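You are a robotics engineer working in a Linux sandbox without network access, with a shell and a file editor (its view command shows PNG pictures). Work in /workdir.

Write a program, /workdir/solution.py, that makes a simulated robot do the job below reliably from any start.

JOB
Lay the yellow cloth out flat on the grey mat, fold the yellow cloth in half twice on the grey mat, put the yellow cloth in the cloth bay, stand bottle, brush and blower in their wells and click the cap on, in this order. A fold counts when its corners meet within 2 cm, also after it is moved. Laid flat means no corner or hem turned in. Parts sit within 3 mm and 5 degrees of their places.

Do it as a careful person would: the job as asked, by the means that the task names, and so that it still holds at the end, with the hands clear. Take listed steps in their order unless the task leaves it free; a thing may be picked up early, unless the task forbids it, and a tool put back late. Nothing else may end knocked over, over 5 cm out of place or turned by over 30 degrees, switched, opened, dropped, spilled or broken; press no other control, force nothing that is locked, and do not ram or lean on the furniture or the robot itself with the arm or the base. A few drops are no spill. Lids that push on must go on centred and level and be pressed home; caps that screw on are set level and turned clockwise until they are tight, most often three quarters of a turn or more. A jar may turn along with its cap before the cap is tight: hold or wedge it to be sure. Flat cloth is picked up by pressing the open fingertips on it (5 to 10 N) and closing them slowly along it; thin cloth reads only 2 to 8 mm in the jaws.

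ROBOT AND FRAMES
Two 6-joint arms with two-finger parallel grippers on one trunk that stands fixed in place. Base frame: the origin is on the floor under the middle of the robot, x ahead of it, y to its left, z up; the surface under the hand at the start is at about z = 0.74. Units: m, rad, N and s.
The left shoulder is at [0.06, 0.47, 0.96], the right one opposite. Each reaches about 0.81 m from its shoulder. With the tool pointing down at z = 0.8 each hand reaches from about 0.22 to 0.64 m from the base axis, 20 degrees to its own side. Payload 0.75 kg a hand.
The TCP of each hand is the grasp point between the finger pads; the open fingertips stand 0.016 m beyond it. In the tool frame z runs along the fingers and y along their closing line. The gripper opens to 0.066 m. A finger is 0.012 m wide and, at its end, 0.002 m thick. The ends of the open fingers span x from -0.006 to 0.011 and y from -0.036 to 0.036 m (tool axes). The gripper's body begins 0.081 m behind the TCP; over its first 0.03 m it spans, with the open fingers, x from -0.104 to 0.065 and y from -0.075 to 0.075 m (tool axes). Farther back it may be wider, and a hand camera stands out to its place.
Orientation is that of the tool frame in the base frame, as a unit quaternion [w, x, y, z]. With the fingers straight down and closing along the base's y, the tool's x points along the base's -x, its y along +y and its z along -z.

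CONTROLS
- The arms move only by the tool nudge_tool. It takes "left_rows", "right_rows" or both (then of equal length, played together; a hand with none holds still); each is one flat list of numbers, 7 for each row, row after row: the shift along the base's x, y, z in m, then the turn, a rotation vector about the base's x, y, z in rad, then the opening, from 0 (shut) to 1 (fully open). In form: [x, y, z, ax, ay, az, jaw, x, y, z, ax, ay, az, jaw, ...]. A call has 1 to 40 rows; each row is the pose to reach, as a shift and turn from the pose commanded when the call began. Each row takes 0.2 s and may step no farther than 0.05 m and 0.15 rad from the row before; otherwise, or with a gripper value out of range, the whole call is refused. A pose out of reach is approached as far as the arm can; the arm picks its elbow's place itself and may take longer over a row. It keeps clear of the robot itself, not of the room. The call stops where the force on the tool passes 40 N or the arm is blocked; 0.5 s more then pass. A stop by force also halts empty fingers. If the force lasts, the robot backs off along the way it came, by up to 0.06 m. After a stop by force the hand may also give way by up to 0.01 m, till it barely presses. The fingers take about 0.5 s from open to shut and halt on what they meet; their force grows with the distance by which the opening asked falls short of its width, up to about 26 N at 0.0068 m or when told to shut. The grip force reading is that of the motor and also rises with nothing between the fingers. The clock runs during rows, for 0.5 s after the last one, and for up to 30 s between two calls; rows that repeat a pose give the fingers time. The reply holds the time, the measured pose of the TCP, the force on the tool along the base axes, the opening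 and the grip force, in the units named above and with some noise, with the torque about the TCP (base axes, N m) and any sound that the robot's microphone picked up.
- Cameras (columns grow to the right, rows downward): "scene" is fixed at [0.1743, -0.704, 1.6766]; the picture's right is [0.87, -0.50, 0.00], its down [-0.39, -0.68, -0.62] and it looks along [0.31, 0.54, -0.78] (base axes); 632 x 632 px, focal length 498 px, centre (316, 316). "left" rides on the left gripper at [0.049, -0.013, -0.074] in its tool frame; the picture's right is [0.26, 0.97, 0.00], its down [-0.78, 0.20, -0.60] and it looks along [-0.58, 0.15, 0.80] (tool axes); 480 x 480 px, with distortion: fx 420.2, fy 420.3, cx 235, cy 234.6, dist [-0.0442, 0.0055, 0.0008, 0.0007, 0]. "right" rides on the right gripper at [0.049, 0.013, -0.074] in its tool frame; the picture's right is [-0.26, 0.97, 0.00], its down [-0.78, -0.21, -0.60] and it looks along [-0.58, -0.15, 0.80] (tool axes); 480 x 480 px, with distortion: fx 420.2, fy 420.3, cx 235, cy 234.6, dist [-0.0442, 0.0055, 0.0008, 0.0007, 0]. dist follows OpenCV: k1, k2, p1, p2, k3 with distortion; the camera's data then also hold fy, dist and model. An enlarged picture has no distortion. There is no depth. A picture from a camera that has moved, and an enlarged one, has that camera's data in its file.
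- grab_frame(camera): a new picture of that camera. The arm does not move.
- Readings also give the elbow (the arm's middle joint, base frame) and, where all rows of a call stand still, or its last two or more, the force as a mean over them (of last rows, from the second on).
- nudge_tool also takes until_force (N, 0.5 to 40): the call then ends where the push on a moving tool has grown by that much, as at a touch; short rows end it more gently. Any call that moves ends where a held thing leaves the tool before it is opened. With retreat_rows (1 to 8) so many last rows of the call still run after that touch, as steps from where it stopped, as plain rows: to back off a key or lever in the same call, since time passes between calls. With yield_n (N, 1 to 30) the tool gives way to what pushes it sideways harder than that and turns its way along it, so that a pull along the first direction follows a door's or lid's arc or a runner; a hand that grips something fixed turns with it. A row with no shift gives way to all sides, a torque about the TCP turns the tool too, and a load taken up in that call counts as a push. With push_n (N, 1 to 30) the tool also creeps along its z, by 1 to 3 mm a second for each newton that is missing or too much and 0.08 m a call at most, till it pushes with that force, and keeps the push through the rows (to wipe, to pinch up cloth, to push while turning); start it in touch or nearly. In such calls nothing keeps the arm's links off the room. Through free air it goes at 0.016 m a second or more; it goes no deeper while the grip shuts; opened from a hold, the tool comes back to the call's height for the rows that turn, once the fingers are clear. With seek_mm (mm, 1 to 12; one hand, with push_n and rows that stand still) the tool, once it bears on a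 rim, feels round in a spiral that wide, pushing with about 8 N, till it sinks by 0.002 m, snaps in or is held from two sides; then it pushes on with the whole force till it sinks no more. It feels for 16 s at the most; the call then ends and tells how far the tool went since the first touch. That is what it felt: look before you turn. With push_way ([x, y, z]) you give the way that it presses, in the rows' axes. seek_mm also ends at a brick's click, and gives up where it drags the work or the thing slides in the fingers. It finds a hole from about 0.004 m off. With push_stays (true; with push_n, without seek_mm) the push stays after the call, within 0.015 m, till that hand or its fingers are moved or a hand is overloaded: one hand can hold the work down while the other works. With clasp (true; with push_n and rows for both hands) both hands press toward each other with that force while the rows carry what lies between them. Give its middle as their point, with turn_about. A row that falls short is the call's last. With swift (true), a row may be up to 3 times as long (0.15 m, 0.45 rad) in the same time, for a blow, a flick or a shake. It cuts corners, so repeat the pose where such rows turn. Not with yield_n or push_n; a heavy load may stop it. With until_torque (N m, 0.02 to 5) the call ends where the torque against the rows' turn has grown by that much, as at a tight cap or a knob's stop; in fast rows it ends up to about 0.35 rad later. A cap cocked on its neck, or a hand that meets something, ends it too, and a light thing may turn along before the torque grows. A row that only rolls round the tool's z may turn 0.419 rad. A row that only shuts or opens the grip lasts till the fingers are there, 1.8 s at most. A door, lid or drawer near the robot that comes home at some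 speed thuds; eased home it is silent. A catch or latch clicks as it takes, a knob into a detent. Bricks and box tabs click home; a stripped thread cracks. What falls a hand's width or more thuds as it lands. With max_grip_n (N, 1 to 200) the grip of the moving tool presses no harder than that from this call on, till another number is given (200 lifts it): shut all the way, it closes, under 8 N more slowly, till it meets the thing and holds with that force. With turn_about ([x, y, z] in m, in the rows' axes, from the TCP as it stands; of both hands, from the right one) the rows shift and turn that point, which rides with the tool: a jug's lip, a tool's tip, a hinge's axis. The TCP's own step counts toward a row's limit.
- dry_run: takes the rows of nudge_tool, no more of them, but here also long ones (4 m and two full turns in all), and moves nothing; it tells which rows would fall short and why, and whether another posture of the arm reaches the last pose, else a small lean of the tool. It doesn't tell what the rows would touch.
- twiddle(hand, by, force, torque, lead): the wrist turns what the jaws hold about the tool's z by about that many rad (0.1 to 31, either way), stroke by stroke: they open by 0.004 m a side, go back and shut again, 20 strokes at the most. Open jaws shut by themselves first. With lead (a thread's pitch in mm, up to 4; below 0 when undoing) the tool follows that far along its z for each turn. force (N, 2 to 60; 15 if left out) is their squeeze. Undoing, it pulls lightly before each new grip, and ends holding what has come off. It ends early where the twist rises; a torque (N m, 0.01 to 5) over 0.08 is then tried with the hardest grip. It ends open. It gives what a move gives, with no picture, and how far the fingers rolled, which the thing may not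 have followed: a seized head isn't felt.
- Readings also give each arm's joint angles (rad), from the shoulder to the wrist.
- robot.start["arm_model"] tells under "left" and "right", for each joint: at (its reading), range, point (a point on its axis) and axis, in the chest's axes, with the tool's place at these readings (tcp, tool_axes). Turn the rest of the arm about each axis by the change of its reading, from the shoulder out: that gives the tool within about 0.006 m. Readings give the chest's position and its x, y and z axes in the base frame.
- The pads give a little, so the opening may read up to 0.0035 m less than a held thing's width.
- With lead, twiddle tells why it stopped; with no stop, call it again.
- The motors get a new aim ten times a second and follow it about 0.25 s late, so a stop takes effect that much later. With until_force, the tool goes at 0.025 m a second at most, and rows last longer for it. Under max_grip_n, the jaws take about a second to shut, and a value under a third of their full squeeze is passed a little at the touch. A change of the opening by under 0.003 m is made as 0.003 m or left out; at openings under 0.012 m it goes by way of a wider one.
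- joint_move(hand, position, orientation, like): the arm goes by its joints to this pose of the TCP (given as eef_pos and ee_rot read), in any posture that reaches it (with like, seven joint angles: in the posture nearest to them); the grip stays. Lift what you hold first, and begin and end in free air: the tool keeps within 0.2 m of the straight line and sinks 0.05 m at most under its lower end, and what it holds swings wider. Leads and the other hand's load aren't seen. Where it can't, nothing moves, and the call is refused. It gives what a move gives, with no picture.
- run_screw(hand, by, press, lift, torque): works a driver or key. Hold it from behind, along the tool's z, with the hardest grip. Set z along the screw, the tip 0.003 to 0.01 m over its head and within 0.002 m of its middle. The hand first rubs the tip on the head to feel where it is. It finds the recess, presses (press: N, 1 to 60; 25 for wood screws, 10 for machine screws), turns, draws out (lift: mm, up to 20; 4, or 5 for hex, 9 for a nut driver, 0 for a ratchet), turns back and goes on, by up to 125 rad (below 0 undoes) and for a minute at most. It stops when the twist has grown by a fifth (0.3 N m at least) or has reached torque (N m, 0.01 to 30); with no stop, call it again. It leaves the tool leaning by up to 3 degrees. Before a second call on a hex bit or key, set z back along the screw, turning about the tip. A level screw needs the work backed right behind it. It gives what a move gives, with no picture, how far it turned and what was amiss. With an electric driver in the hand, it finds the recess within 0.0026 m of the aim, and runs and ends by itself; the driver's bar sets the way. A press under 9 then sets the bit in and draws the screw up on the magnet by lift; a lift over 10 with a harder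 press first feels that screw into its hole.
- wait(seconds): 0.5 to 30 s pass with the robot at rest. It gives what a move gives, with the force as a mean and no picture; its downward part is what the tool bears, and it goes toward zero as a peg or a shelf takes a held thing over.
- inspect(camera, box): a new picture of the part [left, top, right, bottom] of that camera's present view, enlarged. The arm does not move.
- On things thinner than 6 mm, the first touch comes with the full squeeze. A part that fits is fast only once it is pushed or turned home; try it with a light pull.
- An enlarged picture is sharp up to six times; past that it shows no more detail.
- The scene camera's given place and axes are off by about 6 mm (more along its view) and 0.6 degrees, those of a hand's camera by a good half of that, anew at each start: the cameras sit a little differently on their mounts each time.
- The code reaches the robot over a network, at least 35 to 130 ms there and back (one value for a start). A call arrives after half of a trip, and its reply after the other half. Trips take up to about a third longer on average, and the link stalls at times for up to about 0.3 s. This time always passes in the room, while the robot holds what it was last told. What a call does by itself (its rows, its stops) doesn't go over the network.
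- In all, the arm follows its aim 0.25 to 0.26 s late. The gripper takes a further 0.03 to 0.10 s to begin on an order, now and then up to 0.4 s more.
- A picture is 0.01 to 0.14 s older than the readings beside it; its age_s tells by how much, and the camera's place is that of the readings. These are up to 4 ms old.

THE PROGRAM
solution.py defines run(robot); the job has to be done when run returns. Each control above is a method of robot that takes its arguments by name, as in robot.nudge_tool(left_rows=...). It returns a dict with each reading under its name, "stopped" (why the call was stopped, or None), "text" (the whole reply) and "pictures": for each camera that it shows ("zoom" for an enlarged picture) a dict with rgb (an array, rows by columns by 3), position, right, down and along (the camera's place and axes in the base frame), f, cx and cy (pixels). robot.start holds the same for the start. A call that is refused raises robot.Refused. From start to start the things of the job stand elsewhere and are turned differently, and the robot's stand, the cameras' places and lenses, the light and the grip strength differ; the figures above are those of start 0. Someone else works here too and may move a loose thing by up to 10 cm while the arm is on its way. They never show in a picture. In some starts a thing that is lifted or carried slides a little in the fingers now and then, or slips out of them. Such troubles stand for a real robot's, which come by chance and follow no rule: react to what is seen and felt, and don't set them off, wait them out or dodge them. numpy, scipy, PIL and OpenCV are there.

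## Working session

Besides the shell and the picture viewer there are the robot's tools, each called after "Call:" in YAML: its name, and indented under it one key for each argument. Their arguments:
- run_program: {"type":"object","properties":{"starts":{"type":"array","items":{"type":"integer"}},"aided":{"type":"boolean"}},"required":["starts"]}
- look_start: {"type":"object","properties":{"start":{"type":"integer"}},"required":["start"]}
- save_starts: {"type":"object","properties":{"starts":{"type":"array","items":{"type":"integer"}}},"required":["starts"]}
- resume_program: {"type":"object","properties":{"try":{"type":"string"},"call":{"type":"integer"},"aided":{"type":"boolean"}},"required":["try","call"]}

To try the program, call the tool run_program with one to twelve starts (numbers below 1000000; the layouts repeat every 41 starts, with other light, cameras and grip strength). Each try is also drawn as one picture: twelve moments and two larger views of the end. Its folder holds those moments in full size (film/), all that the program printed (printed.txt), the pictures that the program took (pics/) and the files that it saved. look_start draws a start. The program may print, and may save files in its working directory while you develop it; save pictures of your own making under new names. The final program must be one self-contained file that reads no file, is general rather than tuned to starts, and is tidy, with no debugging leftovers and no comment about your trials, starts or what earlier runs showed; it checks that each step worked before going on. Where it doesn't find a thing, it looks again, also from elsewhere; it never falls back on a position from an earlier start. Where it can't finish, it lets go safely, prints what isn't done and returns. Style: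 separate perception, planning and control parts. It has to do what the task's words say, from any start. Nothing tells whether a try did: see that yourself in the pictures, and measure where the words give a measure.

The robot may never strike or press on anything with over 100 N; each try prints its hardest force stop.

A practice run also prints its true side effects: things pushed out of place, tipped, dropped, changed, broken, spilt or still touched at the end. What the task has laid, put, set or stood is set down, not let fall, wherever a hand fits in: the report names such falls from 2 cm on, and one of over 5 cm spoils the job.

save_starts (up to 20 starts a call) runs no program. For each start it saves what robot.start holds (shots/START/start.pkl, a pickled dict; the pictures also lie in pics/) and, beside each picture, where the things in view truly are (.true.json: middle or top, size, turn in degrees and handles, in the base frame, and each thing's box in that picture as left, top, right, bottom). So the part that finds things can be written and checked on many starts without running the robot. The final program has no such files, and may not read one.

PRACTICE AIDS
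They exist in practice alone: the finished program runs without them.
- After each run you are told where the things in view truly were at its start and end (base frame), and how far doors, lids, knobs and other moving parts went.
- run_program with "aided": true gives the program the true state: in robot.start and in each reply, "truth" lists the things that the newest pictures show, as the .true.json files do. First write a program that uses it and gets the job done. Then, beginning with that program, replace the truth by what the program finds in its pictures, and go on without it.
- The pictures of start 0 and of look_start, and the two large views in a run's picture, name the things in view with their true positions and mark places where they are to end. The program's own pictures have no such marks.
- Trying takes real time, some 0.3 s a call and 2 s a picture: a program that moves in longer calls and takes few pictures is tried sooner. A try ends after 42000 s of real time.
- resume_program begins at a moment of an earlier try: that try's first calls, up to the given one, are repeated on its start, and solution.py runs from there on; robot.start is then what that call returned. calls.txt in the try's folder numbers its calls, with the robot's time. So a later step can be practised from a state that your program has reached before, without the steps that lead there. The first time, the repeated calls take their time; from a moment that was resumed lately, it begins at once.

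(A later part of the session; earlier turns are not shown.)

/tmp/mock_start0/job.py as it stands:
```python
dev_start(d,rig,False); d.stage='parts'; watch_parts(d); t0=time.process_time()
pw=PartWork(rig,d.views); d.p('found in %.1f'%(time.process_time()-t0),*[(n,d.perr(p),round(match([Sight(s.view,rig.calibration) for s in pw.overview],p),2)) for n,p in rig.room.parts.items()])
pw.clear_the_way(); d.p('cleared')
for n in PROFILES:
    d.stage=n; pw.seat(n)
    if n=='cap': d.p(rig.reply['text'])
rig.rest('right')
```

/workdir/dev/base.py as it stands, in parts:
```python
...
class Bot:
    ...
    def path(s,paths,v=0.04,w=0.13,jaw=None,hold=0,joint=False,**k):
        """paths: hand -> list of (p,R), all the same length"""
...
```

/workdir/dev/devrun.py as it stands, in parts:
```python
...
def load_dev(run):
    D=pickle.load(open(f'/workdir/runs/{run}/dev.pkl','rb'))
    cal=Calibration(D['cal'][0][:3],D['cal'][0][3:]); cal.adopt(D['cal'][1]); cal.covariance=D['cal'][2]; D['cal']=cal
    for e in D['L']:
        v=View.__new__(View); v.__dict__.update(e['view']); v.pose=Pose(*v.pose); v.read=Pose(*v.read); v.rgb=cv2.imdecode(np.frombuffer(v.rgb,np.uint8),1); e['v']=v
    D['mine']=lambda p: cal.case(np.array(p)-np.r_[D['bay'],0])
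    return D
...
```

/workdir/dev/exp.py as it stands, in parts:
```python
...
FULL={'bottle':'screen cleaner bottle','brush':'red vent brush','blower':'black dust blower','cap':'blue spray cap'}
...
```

```bash
cd /workdir; cat dev/devrun.py dev/runner.py dev/lib.py | cut -c1-260
```

```text
"""logging harness around src"""
import sys,time,traceback; sys.path.insert(0,'/workdir/dev')
from exp import *
import lib
class Log:
    def __init__(s,robot):
        s.robot=robot; s.truth={}; s.L=[]; s.t0=time.time(); s.f=open('log.txt','w'); s.g=open('trace.txt','w'); s.clock=0; s.n=0; s.stage='start'; s.rig=None; s.events=[]
        s.note(robot.start)
        for n in ('nudge_tool','wait','grab_frame','inspect'):
            def wrapf(f):
                def g(**k):
                    r=f(**k); s.n+=1; s.note(r); s.trace(k,r); return r
                return g
            setattr(robot,n,wrapf(getattr(robot,n)))
        look=Rig.look
        def look2(rig,cam,box=None):
            v=look(rig,cam,box); s.L.append(dict(v=v,stage=s.stage,n=s.n,clock=s.clock,truth=dict(s.truth))); return v
        Rig.look=look2
    def note(s,r):
        s.clock=r.get('clock',s.clock)
        for t in r.get('truth') or []: s.truth[t['name']]=t
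        if r.get('stopped'): s.p('STOP',r['stopped'])
        for k in r:
            if 'sound' in k or 'hear' in k: s.p('SOUND',k,r[k])
        if any(x in r.get('text','') for x in ('click','thud','sound','heard')): s.p('TEXT',[l for l in r['text'].split('\n') if any(x in l for x in ('click','thud','sound','heard'))],[k for k in r if not k.startswith(('left','right'))])
    def trace(s,k,r):
        if 'left_wrist_force' in r: print(s.n,'%.1f'%s.clock,{a:(len(b)//7 if a.endswith('rows') else b) for a,b in k.items()},*[(h[0],r3(r[h+'_eef_pos']),[round(x) for x in r[h+'_wrist_force']],r[h+'_opening']) for h in HANDS],r.get('stopped') or '',file=s.g,
    def p(s,*a): print('[%d %.0f]'%(s.n,s.clock),' '.join(map(str,a)).replace('np.float64','').replace('np.True_','True').replace('np.False_','False'),file=s.f,flush=True)
    def P(s,*a): s.p(*a); print('[%.0f]'%s.clock,*a)
    def mine(s,p): return s.rig.calibration.case(np.array(p)-np.r_[s.bay,0])
    def cloth(s):
        t=s.truth['yellow cloth']; return s.mine(t['own_corners']),t['lies_open']
    def wrap(s,cls,name,after=None,before=None):
        f=getattr(cls,name)
        def g(self,*a,**k):
            if before: before(self,*a,**k)
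            try: r=f(self,*a,**k)
            except Exception as e: s.p(name,'raised',repr(e)); raise
            if after: after(self,r,*a,**k)
            return r
        setattr(cls,name,g)
    def zoom(s,c,r=.3):
        v=s.scene; px=v.project(c); h=min(r*v.focal[0]/norm(c-v.pose.p),315); px=np.clip(px,h,631-h)
        return s.rig.look('scene',[px[0]-h,px[1]-h,px[0]+h,px[1]+h])
    def save(s):
        out=[]
        for e in s.L:
            d=e['v'].__dict__.copy(); d['pose']=(d['pose'].p,d['pose'].r); d['read']=(d['read'].p,d['read'].r); d['rgb']=cv2.imencode('.png',d['rgb'])[1].tobytes()
            out.append({**{k:v for k,v in e.items() if k!='v'},'view':d})
        cal=s.rig.calibration; lf=s.rig.room.leaflet
        pickle.dump(dict(L=out,cal=(cal.rough,cal.errors,cal.covariance),bay=getattr(s,'bay',None),events=s.events,leaflet=(lf.p,lf.r)),open('dev.pkl','wb'))
        print('real',round(time.time()-s.t0))
def load_dev(run):
    D=pickle.load(open(f'/workdir/runs/{run}/dev.pkl','rb'))
    cal=Calibration(D['cal'][0][:3],D['cal'][0][3:]); cal.adopt(D['cal'][1]); cal.covariance=D['cal'][2]; D['cal']=cal
    for e in D['L']:
        v=View.__new__(View); v.__dict__.update(e['view']); v.pose=Pose(*v.pose); v.read=Pose(*v.read); v.rgb=cv2.imdecode(np.frombuffer(v.rgb,np.uint8),1); e['v']=v
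    D['mine']=lambda p: cal.case(np.array(p)-np.r_[D['bay'],0])
    return D
def dev_start(d,rig,parts=True):
    d.rig=rig; d.bay=np.array(d.truth['cloth bay']['top'][:2]); d.views=views=survey(rig); cal=rig.calibration
    d.scene=[v for v in views if v.camera=='scene'][0]; lf=rig.room.leaflet
    d.p('doubt',[round(cal.doubt(h,cal.mat([0,.1*-SIDE[h],.78]))*1000,1) for h in HANDS],len(views),len(cal.sightings),'leaflet',r3(cal.mat.inv()(lf.p)),round(np.degrees(bearing(lf.r[:,0]))))
    if parts: true_parts(d)
def watch_cloth(d):
    def state(): C,o=d.cloth(); return r3(C),o
    def held(w): 
        C=d.cloth()[0]; return {h[0]:(int(norm(C-w.rig.tip(h)).argmin()),r3(norm(C-w.rig.tip(h)).min()),r3(w.rig.tip(h)),w.rig.opening[h]) for h in w.held}
    def after_outline(w,o,*a,**k):
        C,op=d.cloth(); d.events.append(dict(kind='outline',stage=d.stage,n=d.n,points=o.points,known=o.known,centre=o.centre,area=o.area,C=C,open=op,tips=[(t.index,t.point,t.out,t.angles) for t in o.tips]))
        d.p('outline area %.2f'%(o.area/CLOTH_SIDE**2),state(),[(round(t.score,2),int(norm(C-t.point).argmin()),r3(norm((C-t.point)[:,:2]).min())) for t in o.tips if t.score>.2])
        if o.area>.2*CLOTH_SIDE**2 and (o.area>.85*CLOTH_SIDE**2 or d.stage!='spread'):
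            sh=Sheet(o); d.p('   sheet',r3(sh.sides),'ragged',r3(sh.ragged),'blunt',r3(sh.blunt),'true sides',r3(norm(C-np.roll(C,-1,0))))
    d.wrap(ClothWork,'outline',after_outline)
    d.wrap(ClothWork,'pinch',lambda w,r,*a,**k:d.p('pinched',held(w),state()),lambda w,holds,jaws,*a,**k:d.p('pinch',{h[0]:(r3(x.tip),round(x.facing,2),round(norm(x.lean),2),jaws[h]) for h,x in holds.items()},state()))
    d.wrap(ClothWork,'carry',lambda w,r,*a,**k:d.p('carried',held(w),state()))
    d.wrap(ClothWork,'stretch',lambda w,r,*a,**k:d.p('stretched',r3(r),held(w)))
    d.wrap(ClothWork,'release',lambda w,r,*a,**k:d.p('released',state()))
    def laid(w,r,*a,**k): d.p('variant',{a:round(float(b),3) for a,b in getattr(w,'v',{}).items()}); w.v={}
    d.wrap(ClothWork,'spread_once',laid)
    d.wrap(ClothWork,'shift',lambda w,r,*a,**k:d.p('shifted',state()))
    def sm(w,o,q,places): d.p('smooth',{int(k):(bool(v),r3(q.lack[k])) for k,v in places.items()},'support %.2f'%q.support,r3(q.corners[:,:2]))
    d.wrap(ClothWork,'smooth',None,sm)
    def pre(w,S,push): w.C0=d.cloth()[0]
    def stroked(w,r,S,push):
        C,op=d.cloth()
        for h,(a,b) in S.items():
            k=norm(C-b.tip).argmin(); u=unit(b.tip-a.tip); f=lambda c:r3([(c-b.tip)@u+.012,(c-b.tip)@np.cross(UP,u),c[2]-TABLE])
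            d.p('stroke',h[0],r3(a.tip[:2]),r3(b.tip[:2]),'lean %.1f'%norm(a.lean),'c%d'%k,f(w.C0[k]),'->',f(C[k]),'others',r3(np.delete(norm(C-w.C0),k)),op)
    d.wrap(ClothWork,'stroke',stroked,pre)
    d.wrap(ClothWork,'pinch_edge',lambda w,r,*a,**k:d.p('pinched',held(w),state()),lambda w,*a:d.p('pinch edge',state()))
    def hang(rig,r,*a,**k):
        if d.work.held: d.p('hang',held(d.work),state()); d.zoom(np.mean([rig.tip(h) for h in d.work.held],0)-.1*UP,.27)
    d.wrap(Rig,'wait',hang)
def misses(C):
    D=norm(C[:,None]-C[None]); return r3(D[np.triu_indices(4,1)])

def dev_resume(d,rig,run):
    """take the calibration of an earlier try"""
    d.rig=rig
    if isinstance(run,int): cal=load_cal(run); d.bay=cal.bay; pic=pickle.load(open(f'/workdir/dev/cal_{run}.pkl','rb'))[4]; lf=None
    else: D=load_dev(run); cal=D['cal']; d.bay=D['bay']; lf=Pose(*D['leaflet']); pic=pickle.load(open(f'/workdir/shots/{int(run.split("start")[1])}/start.pkl','rb'))['pictures']['scene']
    rig.calibration=cal; rig.room=Room(cal); d.scene=rig.view('scene',pic)
    for h in HANDS:
        if d.robot.start[h+'_grasp_force']>5: rig.jaw[h]=0.
    if lf is not None: rig.room.leaflet,rig.room.leaflet_half=lf,LEAFLET_HALF+.02
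    rig.look('scene'); true_parts(d)
def watch_parts(d):
    def true(n):
        t=d.truth.get(FULL[n]); 
        return (d.mine(t['centre']),round(t['tilt'],1)) if t else (np.zeros(3),None)
    def err(part): c,tilt=true(part.name); return 'err',(np.round((part.middle-c)*1e4)/10).tolist(),'tilt',tilt,'seen',round(np.degrees(np.arccos(np.clip(part.axis[2],-1,1))),1)
    d.perr=err
    def case_err(w):
        t=d.truth['cloth bay']; c=d.mine(t['top']); return r3((w.room.case.p-c)[:2]),r3((c-w.calibration.case.p)[:2])
    d.wrap(PartWork,'examine',lambda w,r,n:d.p('examined',n,r3(w.calibration.case.inv()(r.middle)[:2]),*err(r)))
    d.wrap(PartWork,'search',lambda w,r,n:d.P('searched',n,*err(r)))
    d.wrap(PartWork,'pick',lambda w,r,g:d.p('picked',g.part.name,'pitch',g.pitch,'opening',w.rig.opening['right'],w.rig.reply['right_grasp_force'],'held',r3(w.held.p)))
    d.wrap(PartWork,'look_in_hand',lambda w,r,p,lifted=True:d.p('in hand' if lifted else 'gripped','case',case_err(w),(np.round(w.held.p*1e4)/10).tolist(),*err(Part(p.name,w.rig.tool('right')@w.held))))
    d.wrap(PartWork,'let_go',lambda w,r,g:d.p('let go',g.part.name,r3(w.calibration.case.inv()(w.room.parts[g.part.name].pose.p))))
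    d.wrap(PartWork,'sits',lambda w,r,n:d.P('sits',n,r,'true',(np.round((true(n)[0]-seat_of(w.room,n).middle)*1e4)/10).tolist(),true(n)[1],*(err(w.seen) if w.seen else ())))
    d.wrap(PartWork,'press_cap'); d.wrap(PartWork,'sink'); d.wrap(PartWork,'set_aside')
import sys; sys.path.insert(0,'/workdir/dev')
from devrun import *
def run(robot):
    seed=seed_of(); name=None
    for f in sorted(glob.glob(f'/workdir/queue/{seed}_*.py')):
        try: os.rename(f,f+'.taken'); name=f; break
        except OSError: pass
    code=open(name+'.taken').read() if name else open('/workdir/queue/all.py').read()
    open('job.py','w').write(code); print(name,time.strftime('%X'))
    d=Log(robot); rig=Rig(robot); G=dict(globals(),d=d,rig=rig,robot=robot,seed=seed,rng=np.random.default_rng(seed))
    try: exec(compile(open('/workdir/dev/jobs.py').read(),'jobs.py','exec'),G); exec(compile(code,'job.py','exec'),G)
    except Exception as e:
        d.P('ERR',[(f.filename.split("/")[-1],f.lineno) for f in traceback.extract_tb(sys.exc_info()[2])[1:] if 'devrun' not in f.filename],repr(e))
    finally: d.save()
import os,glob,pickle,sys,json
os.environ.setdefault('OMP_NUM_THREADS','1'); os.environ.setdefault('OPENBLAS_NUM_THREADS','1')
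for _f in sorted(glob.glob('/workdir/src/*.py')): exec(compile(open(_f).read(),_f,'exec'))
np.set_printoptions(precision=4,suppress=True,linewidth=170)
from montage import montage
def rd_joints(r):
    return {h:np.array(r[h+'_joint angles'])[[0,1,3,4,5,6]]*[SIDE[h],1,1,SIDE[h],1,SIDE[h]] for h in HANDS}
def mkview(cam,pic,r): return View(cam,pic,rd_joints(r),{h:r[h+'_opening'] for h in HANDS})
def shot(i):
    s=pickle.load(open(f'/workdir/shots/{i}/start.pkl','rb')); T={}
    for c in ['scene','left','right']:
        for x in json.load(open(f'/workdir/shots/{i}/pics/000_{c}.true.json'))['things']: T[x['name']]=x
    return {c:mkview(c,s['pictures'][c],s) for c in s['pictures']},T
SHOTS=list(range(46))+[82,83,1000,2001]
def load_log(run):
    L=pickle.load(open(f'/workdir/runs/{run}/log.pkl','rb'))
    for e in L:
        v=View.__new__(View); v.__dict__.update(e['view']); v.pose=Pose(*v.pose); v.read=Pose(*v.read); e['v']=v
    return L
def load_cal(seed):
    rough,err,cov,bay,pic,_=pickle.load(open(f'/workdir/dev/cal_{seed}.pkl','rb')); cal=Calibration(rough[:3],rough[3:]); cal.adopt(err); cal.covariance=cov; cal.bay=bay; return cal
```

```bash
cd /workdir; for s in 1 18 5; do echo "start $s"; n=$(grep -n push_n runs/046_start$s/trace.txt | tail -1 | cut -d: -f1); sed -n "$((n-8)),$((n+1))p" runs/046_start$s/trace.txt | sed "s/('l'[^)]*)//" | cut -c1-200; tail -3 runs/046_start$s/log.txt | cut -c1-200; done; python - <<'E'
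import sys; sys.path.insert(0,'/workdir/dev')
from devrun import *
for s in (1,5,12,14,18,22,24,26,29,31,34):
    D=load_dev(f'046_start{s}'); T=D['L'][-1]['truth']; c=T[FULL['cap']]; b=T[FULL['bottle']]
    print(s,np.round((np.array(c['centre'])-b['centre'])*1e4)/10,{k:v for k,v in c.items() if k not in('box','name','centre','size')} if s in (1,5) else '')
E
```

```text
start 1
160 260.4 {'right_rows': 4}  ('r', [612, -407, 872], [5, 1, 5], 0.0228) 
161 261.8 {'right_rows': 4}  ('r', [612, -407, 858], [8, 1, 8], 0.0231) 
163 263.4 {'right_rows': 2, 'max_grip_n': 200}  ('r', [611, -406, 852], [-2, 0, 3], 0.0396) 
164 264.8 {'right_rows': 4}  ('r', [608, -407, 884], [-3, -1, -6], 0.0396) 
165 266.2 {'right_rows': 4}  ('r', [606, -407, 891], [18, 2, -1], 0.0) 
166 267.2 {'right_rows': 2}  ('r', [608, -408, 885], [7, 1, 4], 0.0) 
167 268.2 {'right_rows': 2}  ('r', [605, -407, 885], [-5, 0, 2], 0.0) 
168 269.3 {'right_rows': 2}  ('r', [609, -408, 884], [17, 2, 16], 0.0) 
169 272.3 {'right_rows': 12, 'push_n': 25, 'push_way': [0, 0, -1]}  ('r', [616, -408, 884], [12, 1, 29], 0.0) 
170 273.3 {'right_rows': 2}  ('r', [600, -408, 875], [-9, -2, 9], 0.0) 
[162 262] in hand case ([0, 0], [0, 0]) [8.8, -1.4, 30.5] err [-0.4, -0.2, -10.6] tilt 21 seen 0.7
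[164 265] let go cap [130, 62, 827]
[172 275] sits cap True true [-0.1, -1.0, -0.2] 0 err [0.2, 0.4, -0.6] tilt 0 seen 0.6
start 18
136 203.5 {'right_rows': 4}  ('r', [601, -407, 864], [2, 2, 4], 0.0228) 
137 204.6 {'right_rows': 3}  ('r', [601, -406, 853], [-4, -1, 9], 0.0232) 
139 206.2 {'right_rows': 2, 'max_grip_n': 200}  ('r', [600, -406, 846], [-4, -1, 4], 0.0399) 
140 207.5 {'right_rows': 4}  ('r', [600, -405, 877], [1, 1, -6], 0.0399) 
141 209.1 {'right_rows': 5}  ('r', [603, -405, 892], [-2, 0, -5], 0.0) 
142 210.1 {'right_rows': 2}  ('r', [603, -408, 886], [0, 0, 4], 0.0) 
143 211.1 {'right_rows': 2}  ('r', [602, -407, 883], [16, 0, 11], 0.0) 
144 212.0 {'right_rows': 2}  ('r', [603, -406, 883], [13, 0, 17], 0.0) 
145 215.0 {'right_rows': 12, 'push_n': 25, 'push_way': [0, 0, -1]}  ('r', [608, -405, 882], [12, 0, 29], 0.0) 
146 216.0 {'right_rows': 2}  ('r', [597, -407, 882], [-13, -4, 8], 0.0) 
[138 205] in hand case ([-3, 0], [0, 0]) [1.9, 0.7, 18.4] err [1.3, -0.5, -4.7] tilt 6 seen 0.8
[140 208] let go cap [126, 62, 836]
[148 218] sits cap True true [0.5, -0.4, -0.2] 0 err [-0.5, 0.1, 0.4] tilt 0 seen 0.1
start 5
143 223.9 {'right_rows': 2}  ('r', [607, -412, 882], [7, 0, -1], 0.0228) 
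144 225.3 {'right_rows': 4}  ('r', [608, -412, 873], [5, 0, 5], 0.0228) 
145 226.7 {'right_rows': 4}  ('r', [608, -412, 854], [7, 0, 9], 0.0228) 
147 229.0 {'right_rows': 2, 'max_grip_n': 200}  ('r', [608, -412, 854], [-6, 0, -1], 0.0398) 
148 230.4 {'right_rows': 4}  ('r', [605, -412, 882], [-2, 0, -7], 0.0398) 
149 231.7 {'right_rows': 4}  ('r', [606, -411, 890], [-2, 0, -7], 0.0) 
150 232.7 {'right_rows': 2}  ('r', [606, -411, 883], [8, 0, 3], 0.0) 
151 233.7 {'right_rows': 2}  ('r', [607, -411, 880], [4, 0, 4], 0.0) 
152 236.6 {'right_rows': 12, 'push_n': 25, 'push_way': [0, 0, -1]}  ('r', [615, -410, 875], [8, 1, 29], 0.0) 
153 237.8 {'right_rows': 3}  ('r', [597, -412, 880], [-13, -1, -3], 0.0) 
[152 237] SOUND heard snap
[152 237] TEXT ['heard: snap'] ['stopped', 'text', 'clock', 'chest position', 'chest axes', 'heard', 'truth', 'pictures']
[155 240] sits cap True true [-0.3, 1.1, -1.2] 0 err [0.4, -0.4, -0.5] tilt 0 seen 0.8
1 [ 0.  0. 42.] {'yaw': -31.0, 'tilt': 0, 'foot_top_z': [0.831, 0.859]}
5 [ 0.  0. 41.] {'yaw': 46.0, 'tilt': 0, 'foot_top_z': [0.83, 0.858]}
12 [ 0.  0. 41.] 
14 [ 0.  0. 41.] 
18 [ 0.  0. 42.] 
22 [ 0.  0. 41.] 
24 [ 0.  0. 41.] 
26 [ 0.  0. 41.] 
29 [ 0.  0. 41.] 
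31 [ 0.  0. 41.] 
34 [ 0.  0. 41.] 
```

```bash
cd /workdir; cat src/n_cloth.py
```

```text
# ======================================================================================================
# Control: the cloth
# ======================================================================================================
class ClothWork:
    """Spreads, folds and stows the cloth. Each fold is made by lifting the cloth along its middle."""

    def __init__(self, rig):
        self.rig, self.room, self.calibration = rig, rig.room, rig.calibration
        self.middle = self.calibration.mat([0.0, 0.3, TABLE])  # where the cloth is looked for first
        self.worn, self.opposite = [], False  # where corners were last let go, and whether they were opposite ones
        self.held = {}  # by hand: the bearing that the held tip points to, from the bearing that the hand faces

    # ------------------------------------------------------------------------------------------ looking
    def outline(self, hands=HANDS, distance=0.46, z=TABLE + 0.002):
        """The cloth's outline, from as many pictures as it takes to see all round it."""
        rig, views = self.rig, []
        elsewhere = [self.calibration.mat([x, y, TABLE]) for x, y in ((0, 0), (0, 0.35), (0, -0.3), (0, 0.6), (0.25, 0.35))]
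        targets = {hand: self.middle - 0.03 * unit(at_height(self.middle - SHOULDER[hand], 0)) for hand in hands}
        for tries in range(8):
            views += rig.sight(targets, distance, swing=0.4 * (tries % 3 - 1) * (tries > 1))
            outline = Outline(views, self.calibration, z)
            if not outline.found and not elsewhere:
                break
            wanted = [elsewhere.pop(0)] if not outline.found else [
                gap for gap in outline.gaps() if all(norm(gap - rig.tip(hand)) > 0.12 for hand in self.held)]
            if outline.found:
                self.middle = outline.centre
                if not wanted or tries >= 3:
                    return outline
            targets = {min(hands, key=lambda hand: norm(point - SHOULDER[hand])): point for point in wanted[::-1]}
        raise Failed("the cloth is not to be seen")

    # ------------------------------------------------------------------------------------------ holding
    def holds(self):
        return {hand: Hold.of(hand, self.rig.tool(hand)) for hand in self.held}

    def grips(self, hand):
        return self.rig.opening[hand] > 0.0006

    def approach(self, holds, jaws=None):
        """Bring the hands over their holds, open unless `jaws` says otherwise; an idle hand gets out of the way."""
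        goals = {hand: self.rig.arm(hand).joints(hover_over(hold)) for hand, hold in holds.items()}
        goals.update({hand: resting_joints(self.room, hand) for hand in HANDS if hand not in holds and hand not in self.held})
        self.rig.travel(goals, hold=1, jaws=jaws or {hand: 1.0 for hand in holds})

    def touch(self, holds, jaws, push):
        """From the hover, set the fingertips down and press."""
        rig = self.rig
        rig.glide({hand: [hold.pose.shifted(0.016 * UP)] for hand, hold in holds.items()}, 0.08, jaws=jaws)
        rig.settle({hand: hold.pose.shifted(0.013 * UP) for hand, hold in holds.items()}, 0.002, 2)
        rig.glide({hand: [hold.pose.shifted(0.002 * UP)] for hand, hold in holds.items()}, 0.05)
        rig.grip(jaws, 3, push_n=push, push_way=[0, 0, -1])

    def pinch(self, holds, jaws, push=6.0, rows=4):
        """Press the fingertips down and close them over so many rows."""
        rig = self.rig
        self.touch(holds, jaws, push)
        for _ in range(2):
            closing = {hand: [(1e-4 * (k % 2) * UP, LEVEL, max(0, rig.jaw[hand] * (1 - (k + 1) / rows))) for k in range(rows + 2)]
                       for hand in holds}
            if not rig.send(closing):
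                break
        self.held.update({hand: 0.0 for hand in holds})

    def pinch_tips(self, tips, across, turn=0.0):
        """Pinch tips of the cloth, after a close look at each; a pinch that comes up empty is tried wider."""
        rig = self.rig
        joints = rig.joints if self.held else None
        plans = {hand: plan_tip_pinch(self.room, hand, tip, across[hand], turn, joints) for hand, tip in tips.items()}
        if None in plans.values():
            raise Failed("a corner is out of reach")
        holds = {hand: plan[0] for hand, plan in plans.items()}
        self.approach(holds)
        for hand, tip in tips.items():
            close = Outline([rig.look(hand)], self.calibration)
            near = [other for other in (close.tips if close.found else []) if norm(other.point - tip.point) < 0.025]
            if near:
                shift = min(near, key=lambda other: norm(other.point - tip.point) - 0.01 * other.score).point - tip.point
                moved = holds[hand].at(holds[hand].tip + shift)
                holds[hand] = moved if rig.arm(hand).joints(moved.pose) is not None else holds[hand]
            elif not close.found or norm(close.points - tip.point).min() > 0.035:
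                raise Failed("the corner is no longer there")
        self.pinch(holds, {hand: 0.7 if across[hand] else 0.55 for hand in holds})
        again = {hand: hold.at(hold.tip - 0.011 * tips[hand].out) for hand, hold in holds.items() if not self.grips(hand)}
        if again:
            rig.withdraw(again, 0.02)
            self.pinch(again, {hand: 0.8 for hand in again}, 8.0)
        if not all(self.grips(hand) for hand in holds):
            raise Failed("a pinch came up empty")
        self.held.update({hand: bearing(tip.out) - holds[hand].facing for hand, tip in tips.items()})

    def carry(self, stages, speed=0.14):
        """Move the holding hands through stages; fails if the cloth leaves one of them."""
        rig = self.rig
        poses = plan_carry(self.room, rig.joints, stages)
        for _ in range(3):
            stopped = rig.glide(poses, speed)
            if not all(self.grips(hand) for hand in poses):
                raise Failed("the cloth slipped out")
            if not stopped:
                return
            reached = np.sum([[rig.tool(hand).gap(pose)[0] for pose in way] for hand, way in poses.items()], 0).argmin()
            poses = {hand: way[min(reached + 1, len(way) - 1):] for hand, way in poses.items()}
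        raise Failed("the hands were stopped: " + stopped)

    def lay(self, ends, way, length, travel, trail, fullness=1.6, speed=0.11):
        """Lift the cloth clear, and lay it along `way` until the hands are at `ends`."""
        stages = lay_stages(ends, way, length, travel, trail, fullness)
        rising = blend(self.holds(), stages[0], 0.15)
        self.carry([{hand: hold.at(at_height(hold.tip, stages[0][hand].tip[2])) for hand, hold in rising.items()}, stages[0]])
        self.rig.wait(0.8)
        self.carry(stages[1:], speed)

    def release(self, jaw, away=None):
        """Open the holding hands, each moving `away` meanwhile, and draw them back along their fingers."""
        rig, hands = self.rig, list(self.held)
        self.held = {}
        if away:
            rig.shift({hand: [away[hand]] for hand in hands}, 0.03, {hand: jaw for hand in hands})
        else:
            rig.grip({hand: jaw for hand in hands}, 2)
        rig.withdraw(hands)

    def put_down(self):
        """After a failure: lower what is still held to the table, and let go."""
        empty = {hand: self.held.pop(hand) for hand in list(self.held) if not self.grips(hand)}
        if empty:
            self.rig.grip({hand: 0.5 for hand in empty})
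            self.rig.withdraw(empty)
        if len(self.held) == 1:
            self.rig.rest(*(hand for hand in HANDS if hand not in self.held))
        holds = self.holds()
        if holds:
            middle = np.mean([hold.tip for hold in holds.values()], 0)
            height = middle[2] - TABLE
            goal = np.array([self.calibration.mat.p[0] - 0.08, 0.0 if len(holds) == 2 else -0.1 * SIDE[next(iter(holds))], 0.0])
            shift = at_height(goal - middle, 0) * min(1.0, height / 0.1) if height > 0.03 else LEVEL
            self.carry([{hand: hold.at(at_height(hold.tip + shift, TABLE + 0.012)) for hand, hold in holds.items()}])
            self.worn = [self.rig.tip(hand) for hand in holds]
            self.release(0.6)

    # ---------------------------------------------------------------------------------------- spreading
    def span(self):
        return norm(self.rig.tip("left") - self.rig.tip("right"))

    def corner_holds(self, middle, way, span, height):
        """Holds for two corners that lead the cloth along `way`, each hand turned as its corner would have it."""
        holds = {}
        for hand, hold in self.holds().items():
            tip = at_height(middle - SIDE[hand] * span / 2 * LEFTWARD, TABLE + height)
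            facing = hold.facing + wrap(bearing(way - SIDE[hand] * LEFTWARD) - hold.facing - self.held[hand])
            home = bearing(tip - SHOULDER[hand])
            holds[hand] = Hold(tip, np.clip(facing, home - 2.2, home + 2.2))
        return holds

    def take_from_heap(self, outline):
        """Take the likeliest corner with the right hand, draw it out, and take a second one with the left."""
        rig, mat = self.rig, self.calibration.mat
        options = [(tip.score * freshness(tip, self.worn) * np.exp(-0.3 * plan[1]) * (1.3 if hand == "right" else 1), hand, tip)
                   for tip in outline.tips for hand in HANDS for plan in [plan_tip_pinch(self.room, hand, tip, True)] if plan]
        if not options:
            raise Failed("no corner of the cloth is in reach")
        _, hand, tip = max(options, key=lambda option: option[0])
        self.pinch_tips({hand: tip}, {hand: True})
        place = np.array([mat.p[0] - 0.08, -0.03, TABLE])
        if hand == "left":
            self.drag("left", place + 0.012 * UP, 0.1)
            self.release(0.6)
            self.middle = place + 0.12 * LEFTWARD
            outline = self.outline(["left"], 0.4)
            self.worn = [place - 0.02 * LEFTWARD]
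            if choose_pair(self.room, edge_candidates(outline, self.worn)):
                return None
            self.pinch_tips({"right": outline.tip_near(self.worn[0])}, {"right": True})
        self.drag("right", place - 0.07 * LEFTWARD + 0.07 * UP, 0.07, 0.5 * LEFTWARD)
        self.middle = place + 0.08 * LEFTWARD
        outline, held = self.outline(["left"], 0.42), at_height(rig.tip("right"), TABLE)
        options = [(tip.score * np.exp(-0.3 * plan[1] - (max(0, apart - 0.2) / 0.12) ** 2), tip) for tip in outline.tips
                   for apart in [norm(tip.point - held)] if apart > 0.09
                   for plan in [plan_tip_pinch(self.room, "left", tip, True, 0.0, rig.joints)] if plan]
        if not options:
            raise Failed("no second corner is in reach")
        tip = max(options, key=lambda option: option[0])[1]
        self.pinch_tips({"left": tip}, {"left": True})
        return outline

    def drag(self, hand, goal, lift, lean=LEVEL):
        """Lift a held tip and draw it to the goal, where it points to the right."""
        hold = self.holds()[hand]
        home = bearing(goal - SHOULDER[hand])
        end = Hold(goal, np.clip(hold.facing + wrap(-np.pi / 2 - hold.facing - self.held[hand]), home - 1.9, home + 1.9), lean)
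        ways = [hold.towards(end, t) for t in (0.25, 0.7)]
        self.carry([{hand: way.at(at_height(way.tip, TABLE + lift))} for way in ways] + [{hand: end}])

    def stretch(self, middle, way):
        """Draw the two held corners apart until the cloth between them is taut. Gives their distance."""
        self.carry([self.corner_holds(middle, way, max(0.2, min(self.span(), 0.27)), 0.1)])
        for _ in range(10):
            before = self.span()
            self.rig.grip({"left": 0.0}, 10, push_n=3, push_way=[0, 1, 0])
            if not all(self.grips(hand) for hand in HANDS):
                raise Failed("the cloth slipped out")
            if self.span() < before + 0.006 or self.span() > 0.35:
                break
        return self.span()

    def spread_once(self, outline, square):
        """Take two corners, let the cloth hang from them, and lay it towards the robot."""
        if square is not None:
            candidates = side_candidates(outline, square, self.worn)
        else:
            candidates = apex_candidates(outline, self.worn) if self.opposite else edge_candidates(outline, self.worn)
        tips, self.opposite = choose_pair(self.room, candidates), False
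        if tips is None:
            outline = self.take_from_heap(outline)
            if outline is None:
                return
        else:
            self.pinch_tips(tips, {hand: not tip.square for hand, tip in tips.items()}, edge_turn(tips))
        left, right = (self.rig.tip(hand) for hand in HANDS)
        way = AHEAD * (1 if np.cross(left - right, outline.centre - right)[2] > 0 else -1)
        middle = cloth_place(self.room)
        if square is not None and tips is not None:
            span = 0.305 - sum(0.009 if tip.square else 0.022 for tip in tips.values())
        else:
            span = self.stretch(np.array([middle[0], -0.02, 0]), way) - 0.008
            if span > 0.33:
                self.carry([self.corner_holds(np.array([middle[0], -0.02, 0]) + 0.04 * way, way, span, 0.012)])
                self.worn, self.opposite = [self.rig.tip(hand) - 0.015 * SIDE[hand] * LEFTWARD for hand in HANDS], True
                self.release(0.6)
                return
        if way[0] > 0:
            self.held = {hand: out + np.pi for hand, out in self.held.items()}
        self.v = dict(flip=way[0] > 0, span=span, **{hand[0]: tips is not None and tips[hand].square for hand in HANDS})
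        ends = self.corner_holds(middle - (CLOTH_SIDE / 2 - 0.035) * AHEAD, -AHEAD, span - 0.006, 0.006)
        self.lay(ends, -AHEAD, 0.285, 0.315, 0.3, speed=0.17)
        self.worn = [end.tip + 0.01 * unit(-AHEAD - SIDE[hand] * LEFTWARD) for hand, end in ends.items()]
        self.release(0.5)
        self.middle = middle

    def shift(self, square, outline):
        """Press the fingertips beside the two leading corners, and draw the cloth to its place."""
        rig = self.rig
        goal = Pose(cloth_place(self.room), self.calibration.mat.r) @ square.pose.inv()
        leading = (2, 1) if goal(square.pose.p)[0] > square.pose.p[0] - 0.01 else (3, 0)
        strokes = {}
        for hand, corner in zip(HANDS, square.corners[list(leading)]):
            start = outline.points[norm(outline.points - corner).argmin()] + 0.035 * unit(square.pose.p - corner)
            strokes[hand] = plan_stroke(self.room, hand, start, goal(start) + 0.012 * unit(goal(start) - start) * (norm(goal(start) - start) < 0.012))
        if None in strokes.values():
            raise Failed("the cloth's corners are out of reach")
        self.approach({hand: stroke[0] for hand, stroke in strokes.items()}, {hand: 0.0 for hand in HANDS})
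        self.stroke(strokes, 5.0)
        self.worn = [goal(point) for point in self.worn]

    def stroke(self, strokes, push):
        """From the hover, press the shut fingertips down and slide them along."""
        rig = self.rig
        self.touch({hand: first for hand, (first, _) in strokes.items()}, {hand: 0.0 for hand in strokes}, push)
        rig.glide({hand: [last.at(at_height(last.tip, rig.tip(hand)[2])).pose] for hand, (_, last) in strokes.items()},
                  0.05, push_n=push, push_way=[0, 0, -1])
        rig.glide({hand: [hover_over(last)] for hand, (_, last) in strokes.items()}, 0.1)

    def smooth(self, outline, square, places):
        """Hold the cloth's middle down with one hand while the other strokes outwards.

        `places`: by place on the square's rim, whether to draw a pleat out there first."""
        rig = self.rig
        for hand, other in permutations(HANDS):
            lines = [line for place, draw in places.items() if (square.rim[place][1] > square.pose.p[1]) == (hand == "left")
                     for line in smoothing_strokes(outline, square, place, draw)]
            if not lines:
                continue
            pin = plan_pin(self.room, other, square.pose.p)
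            joints = {**rig.joints, other: rig.arm(other).joints(pin.pose)}
            strokes = [stroke for stroke in (plan_stroke(self.room, hand, *line, joints) for line in lines) if stroke]
            if not strokes:
                continue
            self.approach({other: pin, hand: strokes[0][0]}, {other: 1.0, hand: 0.0})
            self.touch({other: pin}, {other: 1.0}, 14.0)
            for stroke in strokes:
                if stroke is not strokes[0]:
                    rig.glide({hand: [hover_over(stroke[0])]}, 0.2) if rig.tool(hand).gap(stroke[0].pose)[0] < 0.13 else \
                        rig.travel({hand: rig.arm(hand).joints(hover_over(stroke[0]))})
                self.stroke({hand: stroke}, self.wipe_push)
            rig.withdraw([other])

    def on_mat(self, points, margin=0.0):
        return np.abs(self.calibration.mat.inv()(points)[:, :2]).max() < MAT_HALF - margin

    def lies_flat(self, outline):
        if outline.area < 0.96 * CLOTH_SIDE ** 2:
            return False
        sheet = Sheet(outline)
        return sheet.size_error(CLOTH_SIDE, CLOTH_SIDE) < 0.014 and sheet.ragged < 0.012 and sheet.blunt.max() < 0.011

    def spread(self):
        """Lay the cloth and smooth it, again and again, until it is flat on the mat. Gives its outline."""
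        passes, shifts, lacked = 0, 0, np.inf
        for _ in range(self.rounds):
            outline = self.outline()
            square = Square(outline, AHEAD) if outline.area > 0.62 * CLOTH_SIDE ** 2 else None
            square = square if square is not None and square.support > 0.3 else None
            if passes and self.lies_flat(outline) and self.on_mat(outline.points):
                return outline
            try:
                worth = square is not None and square.support > 0.42 and outline.area > 0.7 * CLOTH_SIDE ** 2
                if worth and not self.on_mat(square.corners, -0.008 if not passes else 0.0) and shifts < 2:
                    shifts += 1
                    self.shift(square, outline)
                elif worth and passes < 3 and (passes < 2 or square.lack.mean() < 0.75 * lacked):
                    places = {place: square.lack[place] > 0.018 and passes != 1 for place in (48, 32, 0, 16) if not passes or square.lack[place] > 0.009}
                    worst = square.lack.argmax()
                    if passes and square.lack[worst] > 0.01 and 1 < worst % 16 < 15:
                        places[worst] = True
                    passes, lacked = passes + 1, square.lack.mean()
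                    self.smooth(outline, square, places)
                else:
                    passes, shifts = 0, 0
                    self.spread_once(outline, square)
            except Failed as trouble:
                print("spreading:", trouble)
                self.put_down()
        raise Failed("the cloth does not lie flat")

    # ------------------------------------------------------------------------------------------ folding
    def fold(self, sheet, crease, way, turn, v):
        """Pinch the cloth at the middles of its left and right edges, lift it, turn it, and lay both halves along `way`."""
        near_right, far_right, far_left, near_left = sheet.corners
        edges = {"left": (near_left + far_left) / 2, "right": (near_right + far_right) / 2}
        points = {hand: edge + SIDE[hand] * inset * sheet.across + v["lead"] * sheet.ahead for (hand, edge), inset in zip(edges.items(), v["inset"])}
        holds = plan_fold_pinches(self.room, points, turn, v["flips"])
        self.approach(holds)
        self.pinch(holds, dict(zip(HANDS, v["jaw"])), v["push"], v["rows"])
        self.rig.shift({hand: [0.012 * UP] for hand in HANDS}, 0.02)
        if not all(self.grips(hand) for hand in holds):
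            raise Failed("a pinch came up empty")
        line = points["left"] - points["right"]
        turn += wrap(np.pi / 2 - bearing(line))
        half = rot_z(turn) @ unit(line) * (self.span() + v["wider"]) / 2
        ends = {hand: Hold(at_height(crease - SIDE[hand] * half, TABLE + 0.008), hold.facing + turn, v["keep"] * rot_z(turn) @ hold.lean)
                for hand, hold in holds.items()}
        self.lay(ends, way, 0.16 - v["jaw"][0] * JAW_SPAN / 2, v["travel"], v["trail"], 1.8)
        self.release(0.2, {hand: 0.004 * way for hand in HANDS})
        self.middle = at_height(crease - 0.065 * way, TABLE)

    def fold_first(self, sheet):
        """The strip then points at the robot, with its fold on the right."""
        mat = self.calibration.mat
        self.fold(sheet, np.array([mat.p[0] - 0.03, -0.135, 0]), -LEFTWARD, np.pi / 2, self.v1)

    def fold_second(self, strip):
        mat, case = self.calibration.mat, self.calibration.case
        if self.v2["rotate"]:
            self.fold(strip, np.array([case.p[0] - 0.01, min(-0.09, mat.p[1] + 0.045), 0]), -LEFTWARD, np.pi / 2, self.v2)
        else:
            self.fold(strip, np.array([case.p[0] - 0.06, min(-0.08, mat.p[1] + 0.06), 0]), -AHEAD, 0.0, self.v2)

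    def pinch_edge(self, hand, edge, inward, jaw):
        """Press one fingertip on the cloth and keep it there, while the other pushes the edge against it."""
        rig = self.rig
        self.approach({hand: plan_edge_pinch(self.room, hand, edge, inward, jaw * JAW_SPAN)})
        close = Outline([rig.look(hand)], self.calibration, TABLE + 0.004)
        offsets = close.points[close.known] - edge if close.found else np.zeros((0, 3))
        near = offsets[(np.abs(offsets @ np.cross(inward, UP)) < 0.012) & (np.abs(offsets @ inward) < 0.025)]
        if not len(near):
            raise Failed("the cloth is no longer there")
        self.touch({hand: plan_edge_pinch(self.room, hand, edge + (near @ inward).min() * inward, inward, jaw * JAW_SPAN)}, {hand: jaw}, 8.0)
        start = Hold.of(hand, rig.tool(hand))
        side = np.sign(start.pose.r[:, 1] @ inward)
        pivot, track, jaws = start.tip + side * jaw * JAW_SPAN / 2 * start.pose.r[:, 1], [], []
        for t in np.minimum(1, np.arange(1, 13) / 10):
            hold = start.at(start.tip, start.lean + 0.2 * t ** 2 * inward)
            jaws.append(jaw * (1 - t))
            hold = hold.at(pivot - side * max(jaws[-1] * JAW_SPAN, 0.006) / 2 * hold.pose.r[:, 1])
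            track.append(rig.arm(hand).joints(hold.pose, rig.joints[hand]))
        if any(q is None for q in track):
            raise Failed("the cloth's edge is out of reach")
        rig.play({hand: np.array(track)}, {hand: jaws})
        self.held[hand] = 0.0

    def stow(self, square):
        """Take the folded cloth by its right edge, and draw it over the case's wall into the bay."""
        v, case = self.v3, self.calibration.case
        self.pinch_edge("right", (square.corners[0] + square.corners[1]) / 2, square.across, v["jaw"])
        hold = self.holds()["right"]
        end = Hold(case.p, hold.facing + wrap(bearing(case.r[:, 1]) - bearing(square.across)))
        top, last = CASE_TOP + v["low"], v["jaw"] * JAW_SPAN - 0.102
        way = ((0.15, top, 0.4), (0.06, top, 0.4), (0.01, CASE_TOP + 0.035, 0.4), (last + 0.015, CASE_TOP + 0.005, 0.4), (last, BAY_FLOOR + 0.012, 0.3))
        self.carry([{"right": hold.at(hold.tip - 0.02 * square.across + 0.03 * UP)}]
                   + [{"right": end.at(case([0, y, z]), lean * case.r[:, 1])} for y, z, lean in way], 0.08)
        self.release(0.35, {"right": -0.008 * case.r[:, 1] + 0.004 * UP})
        self.middle = case([0, 0, TABLE])
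```

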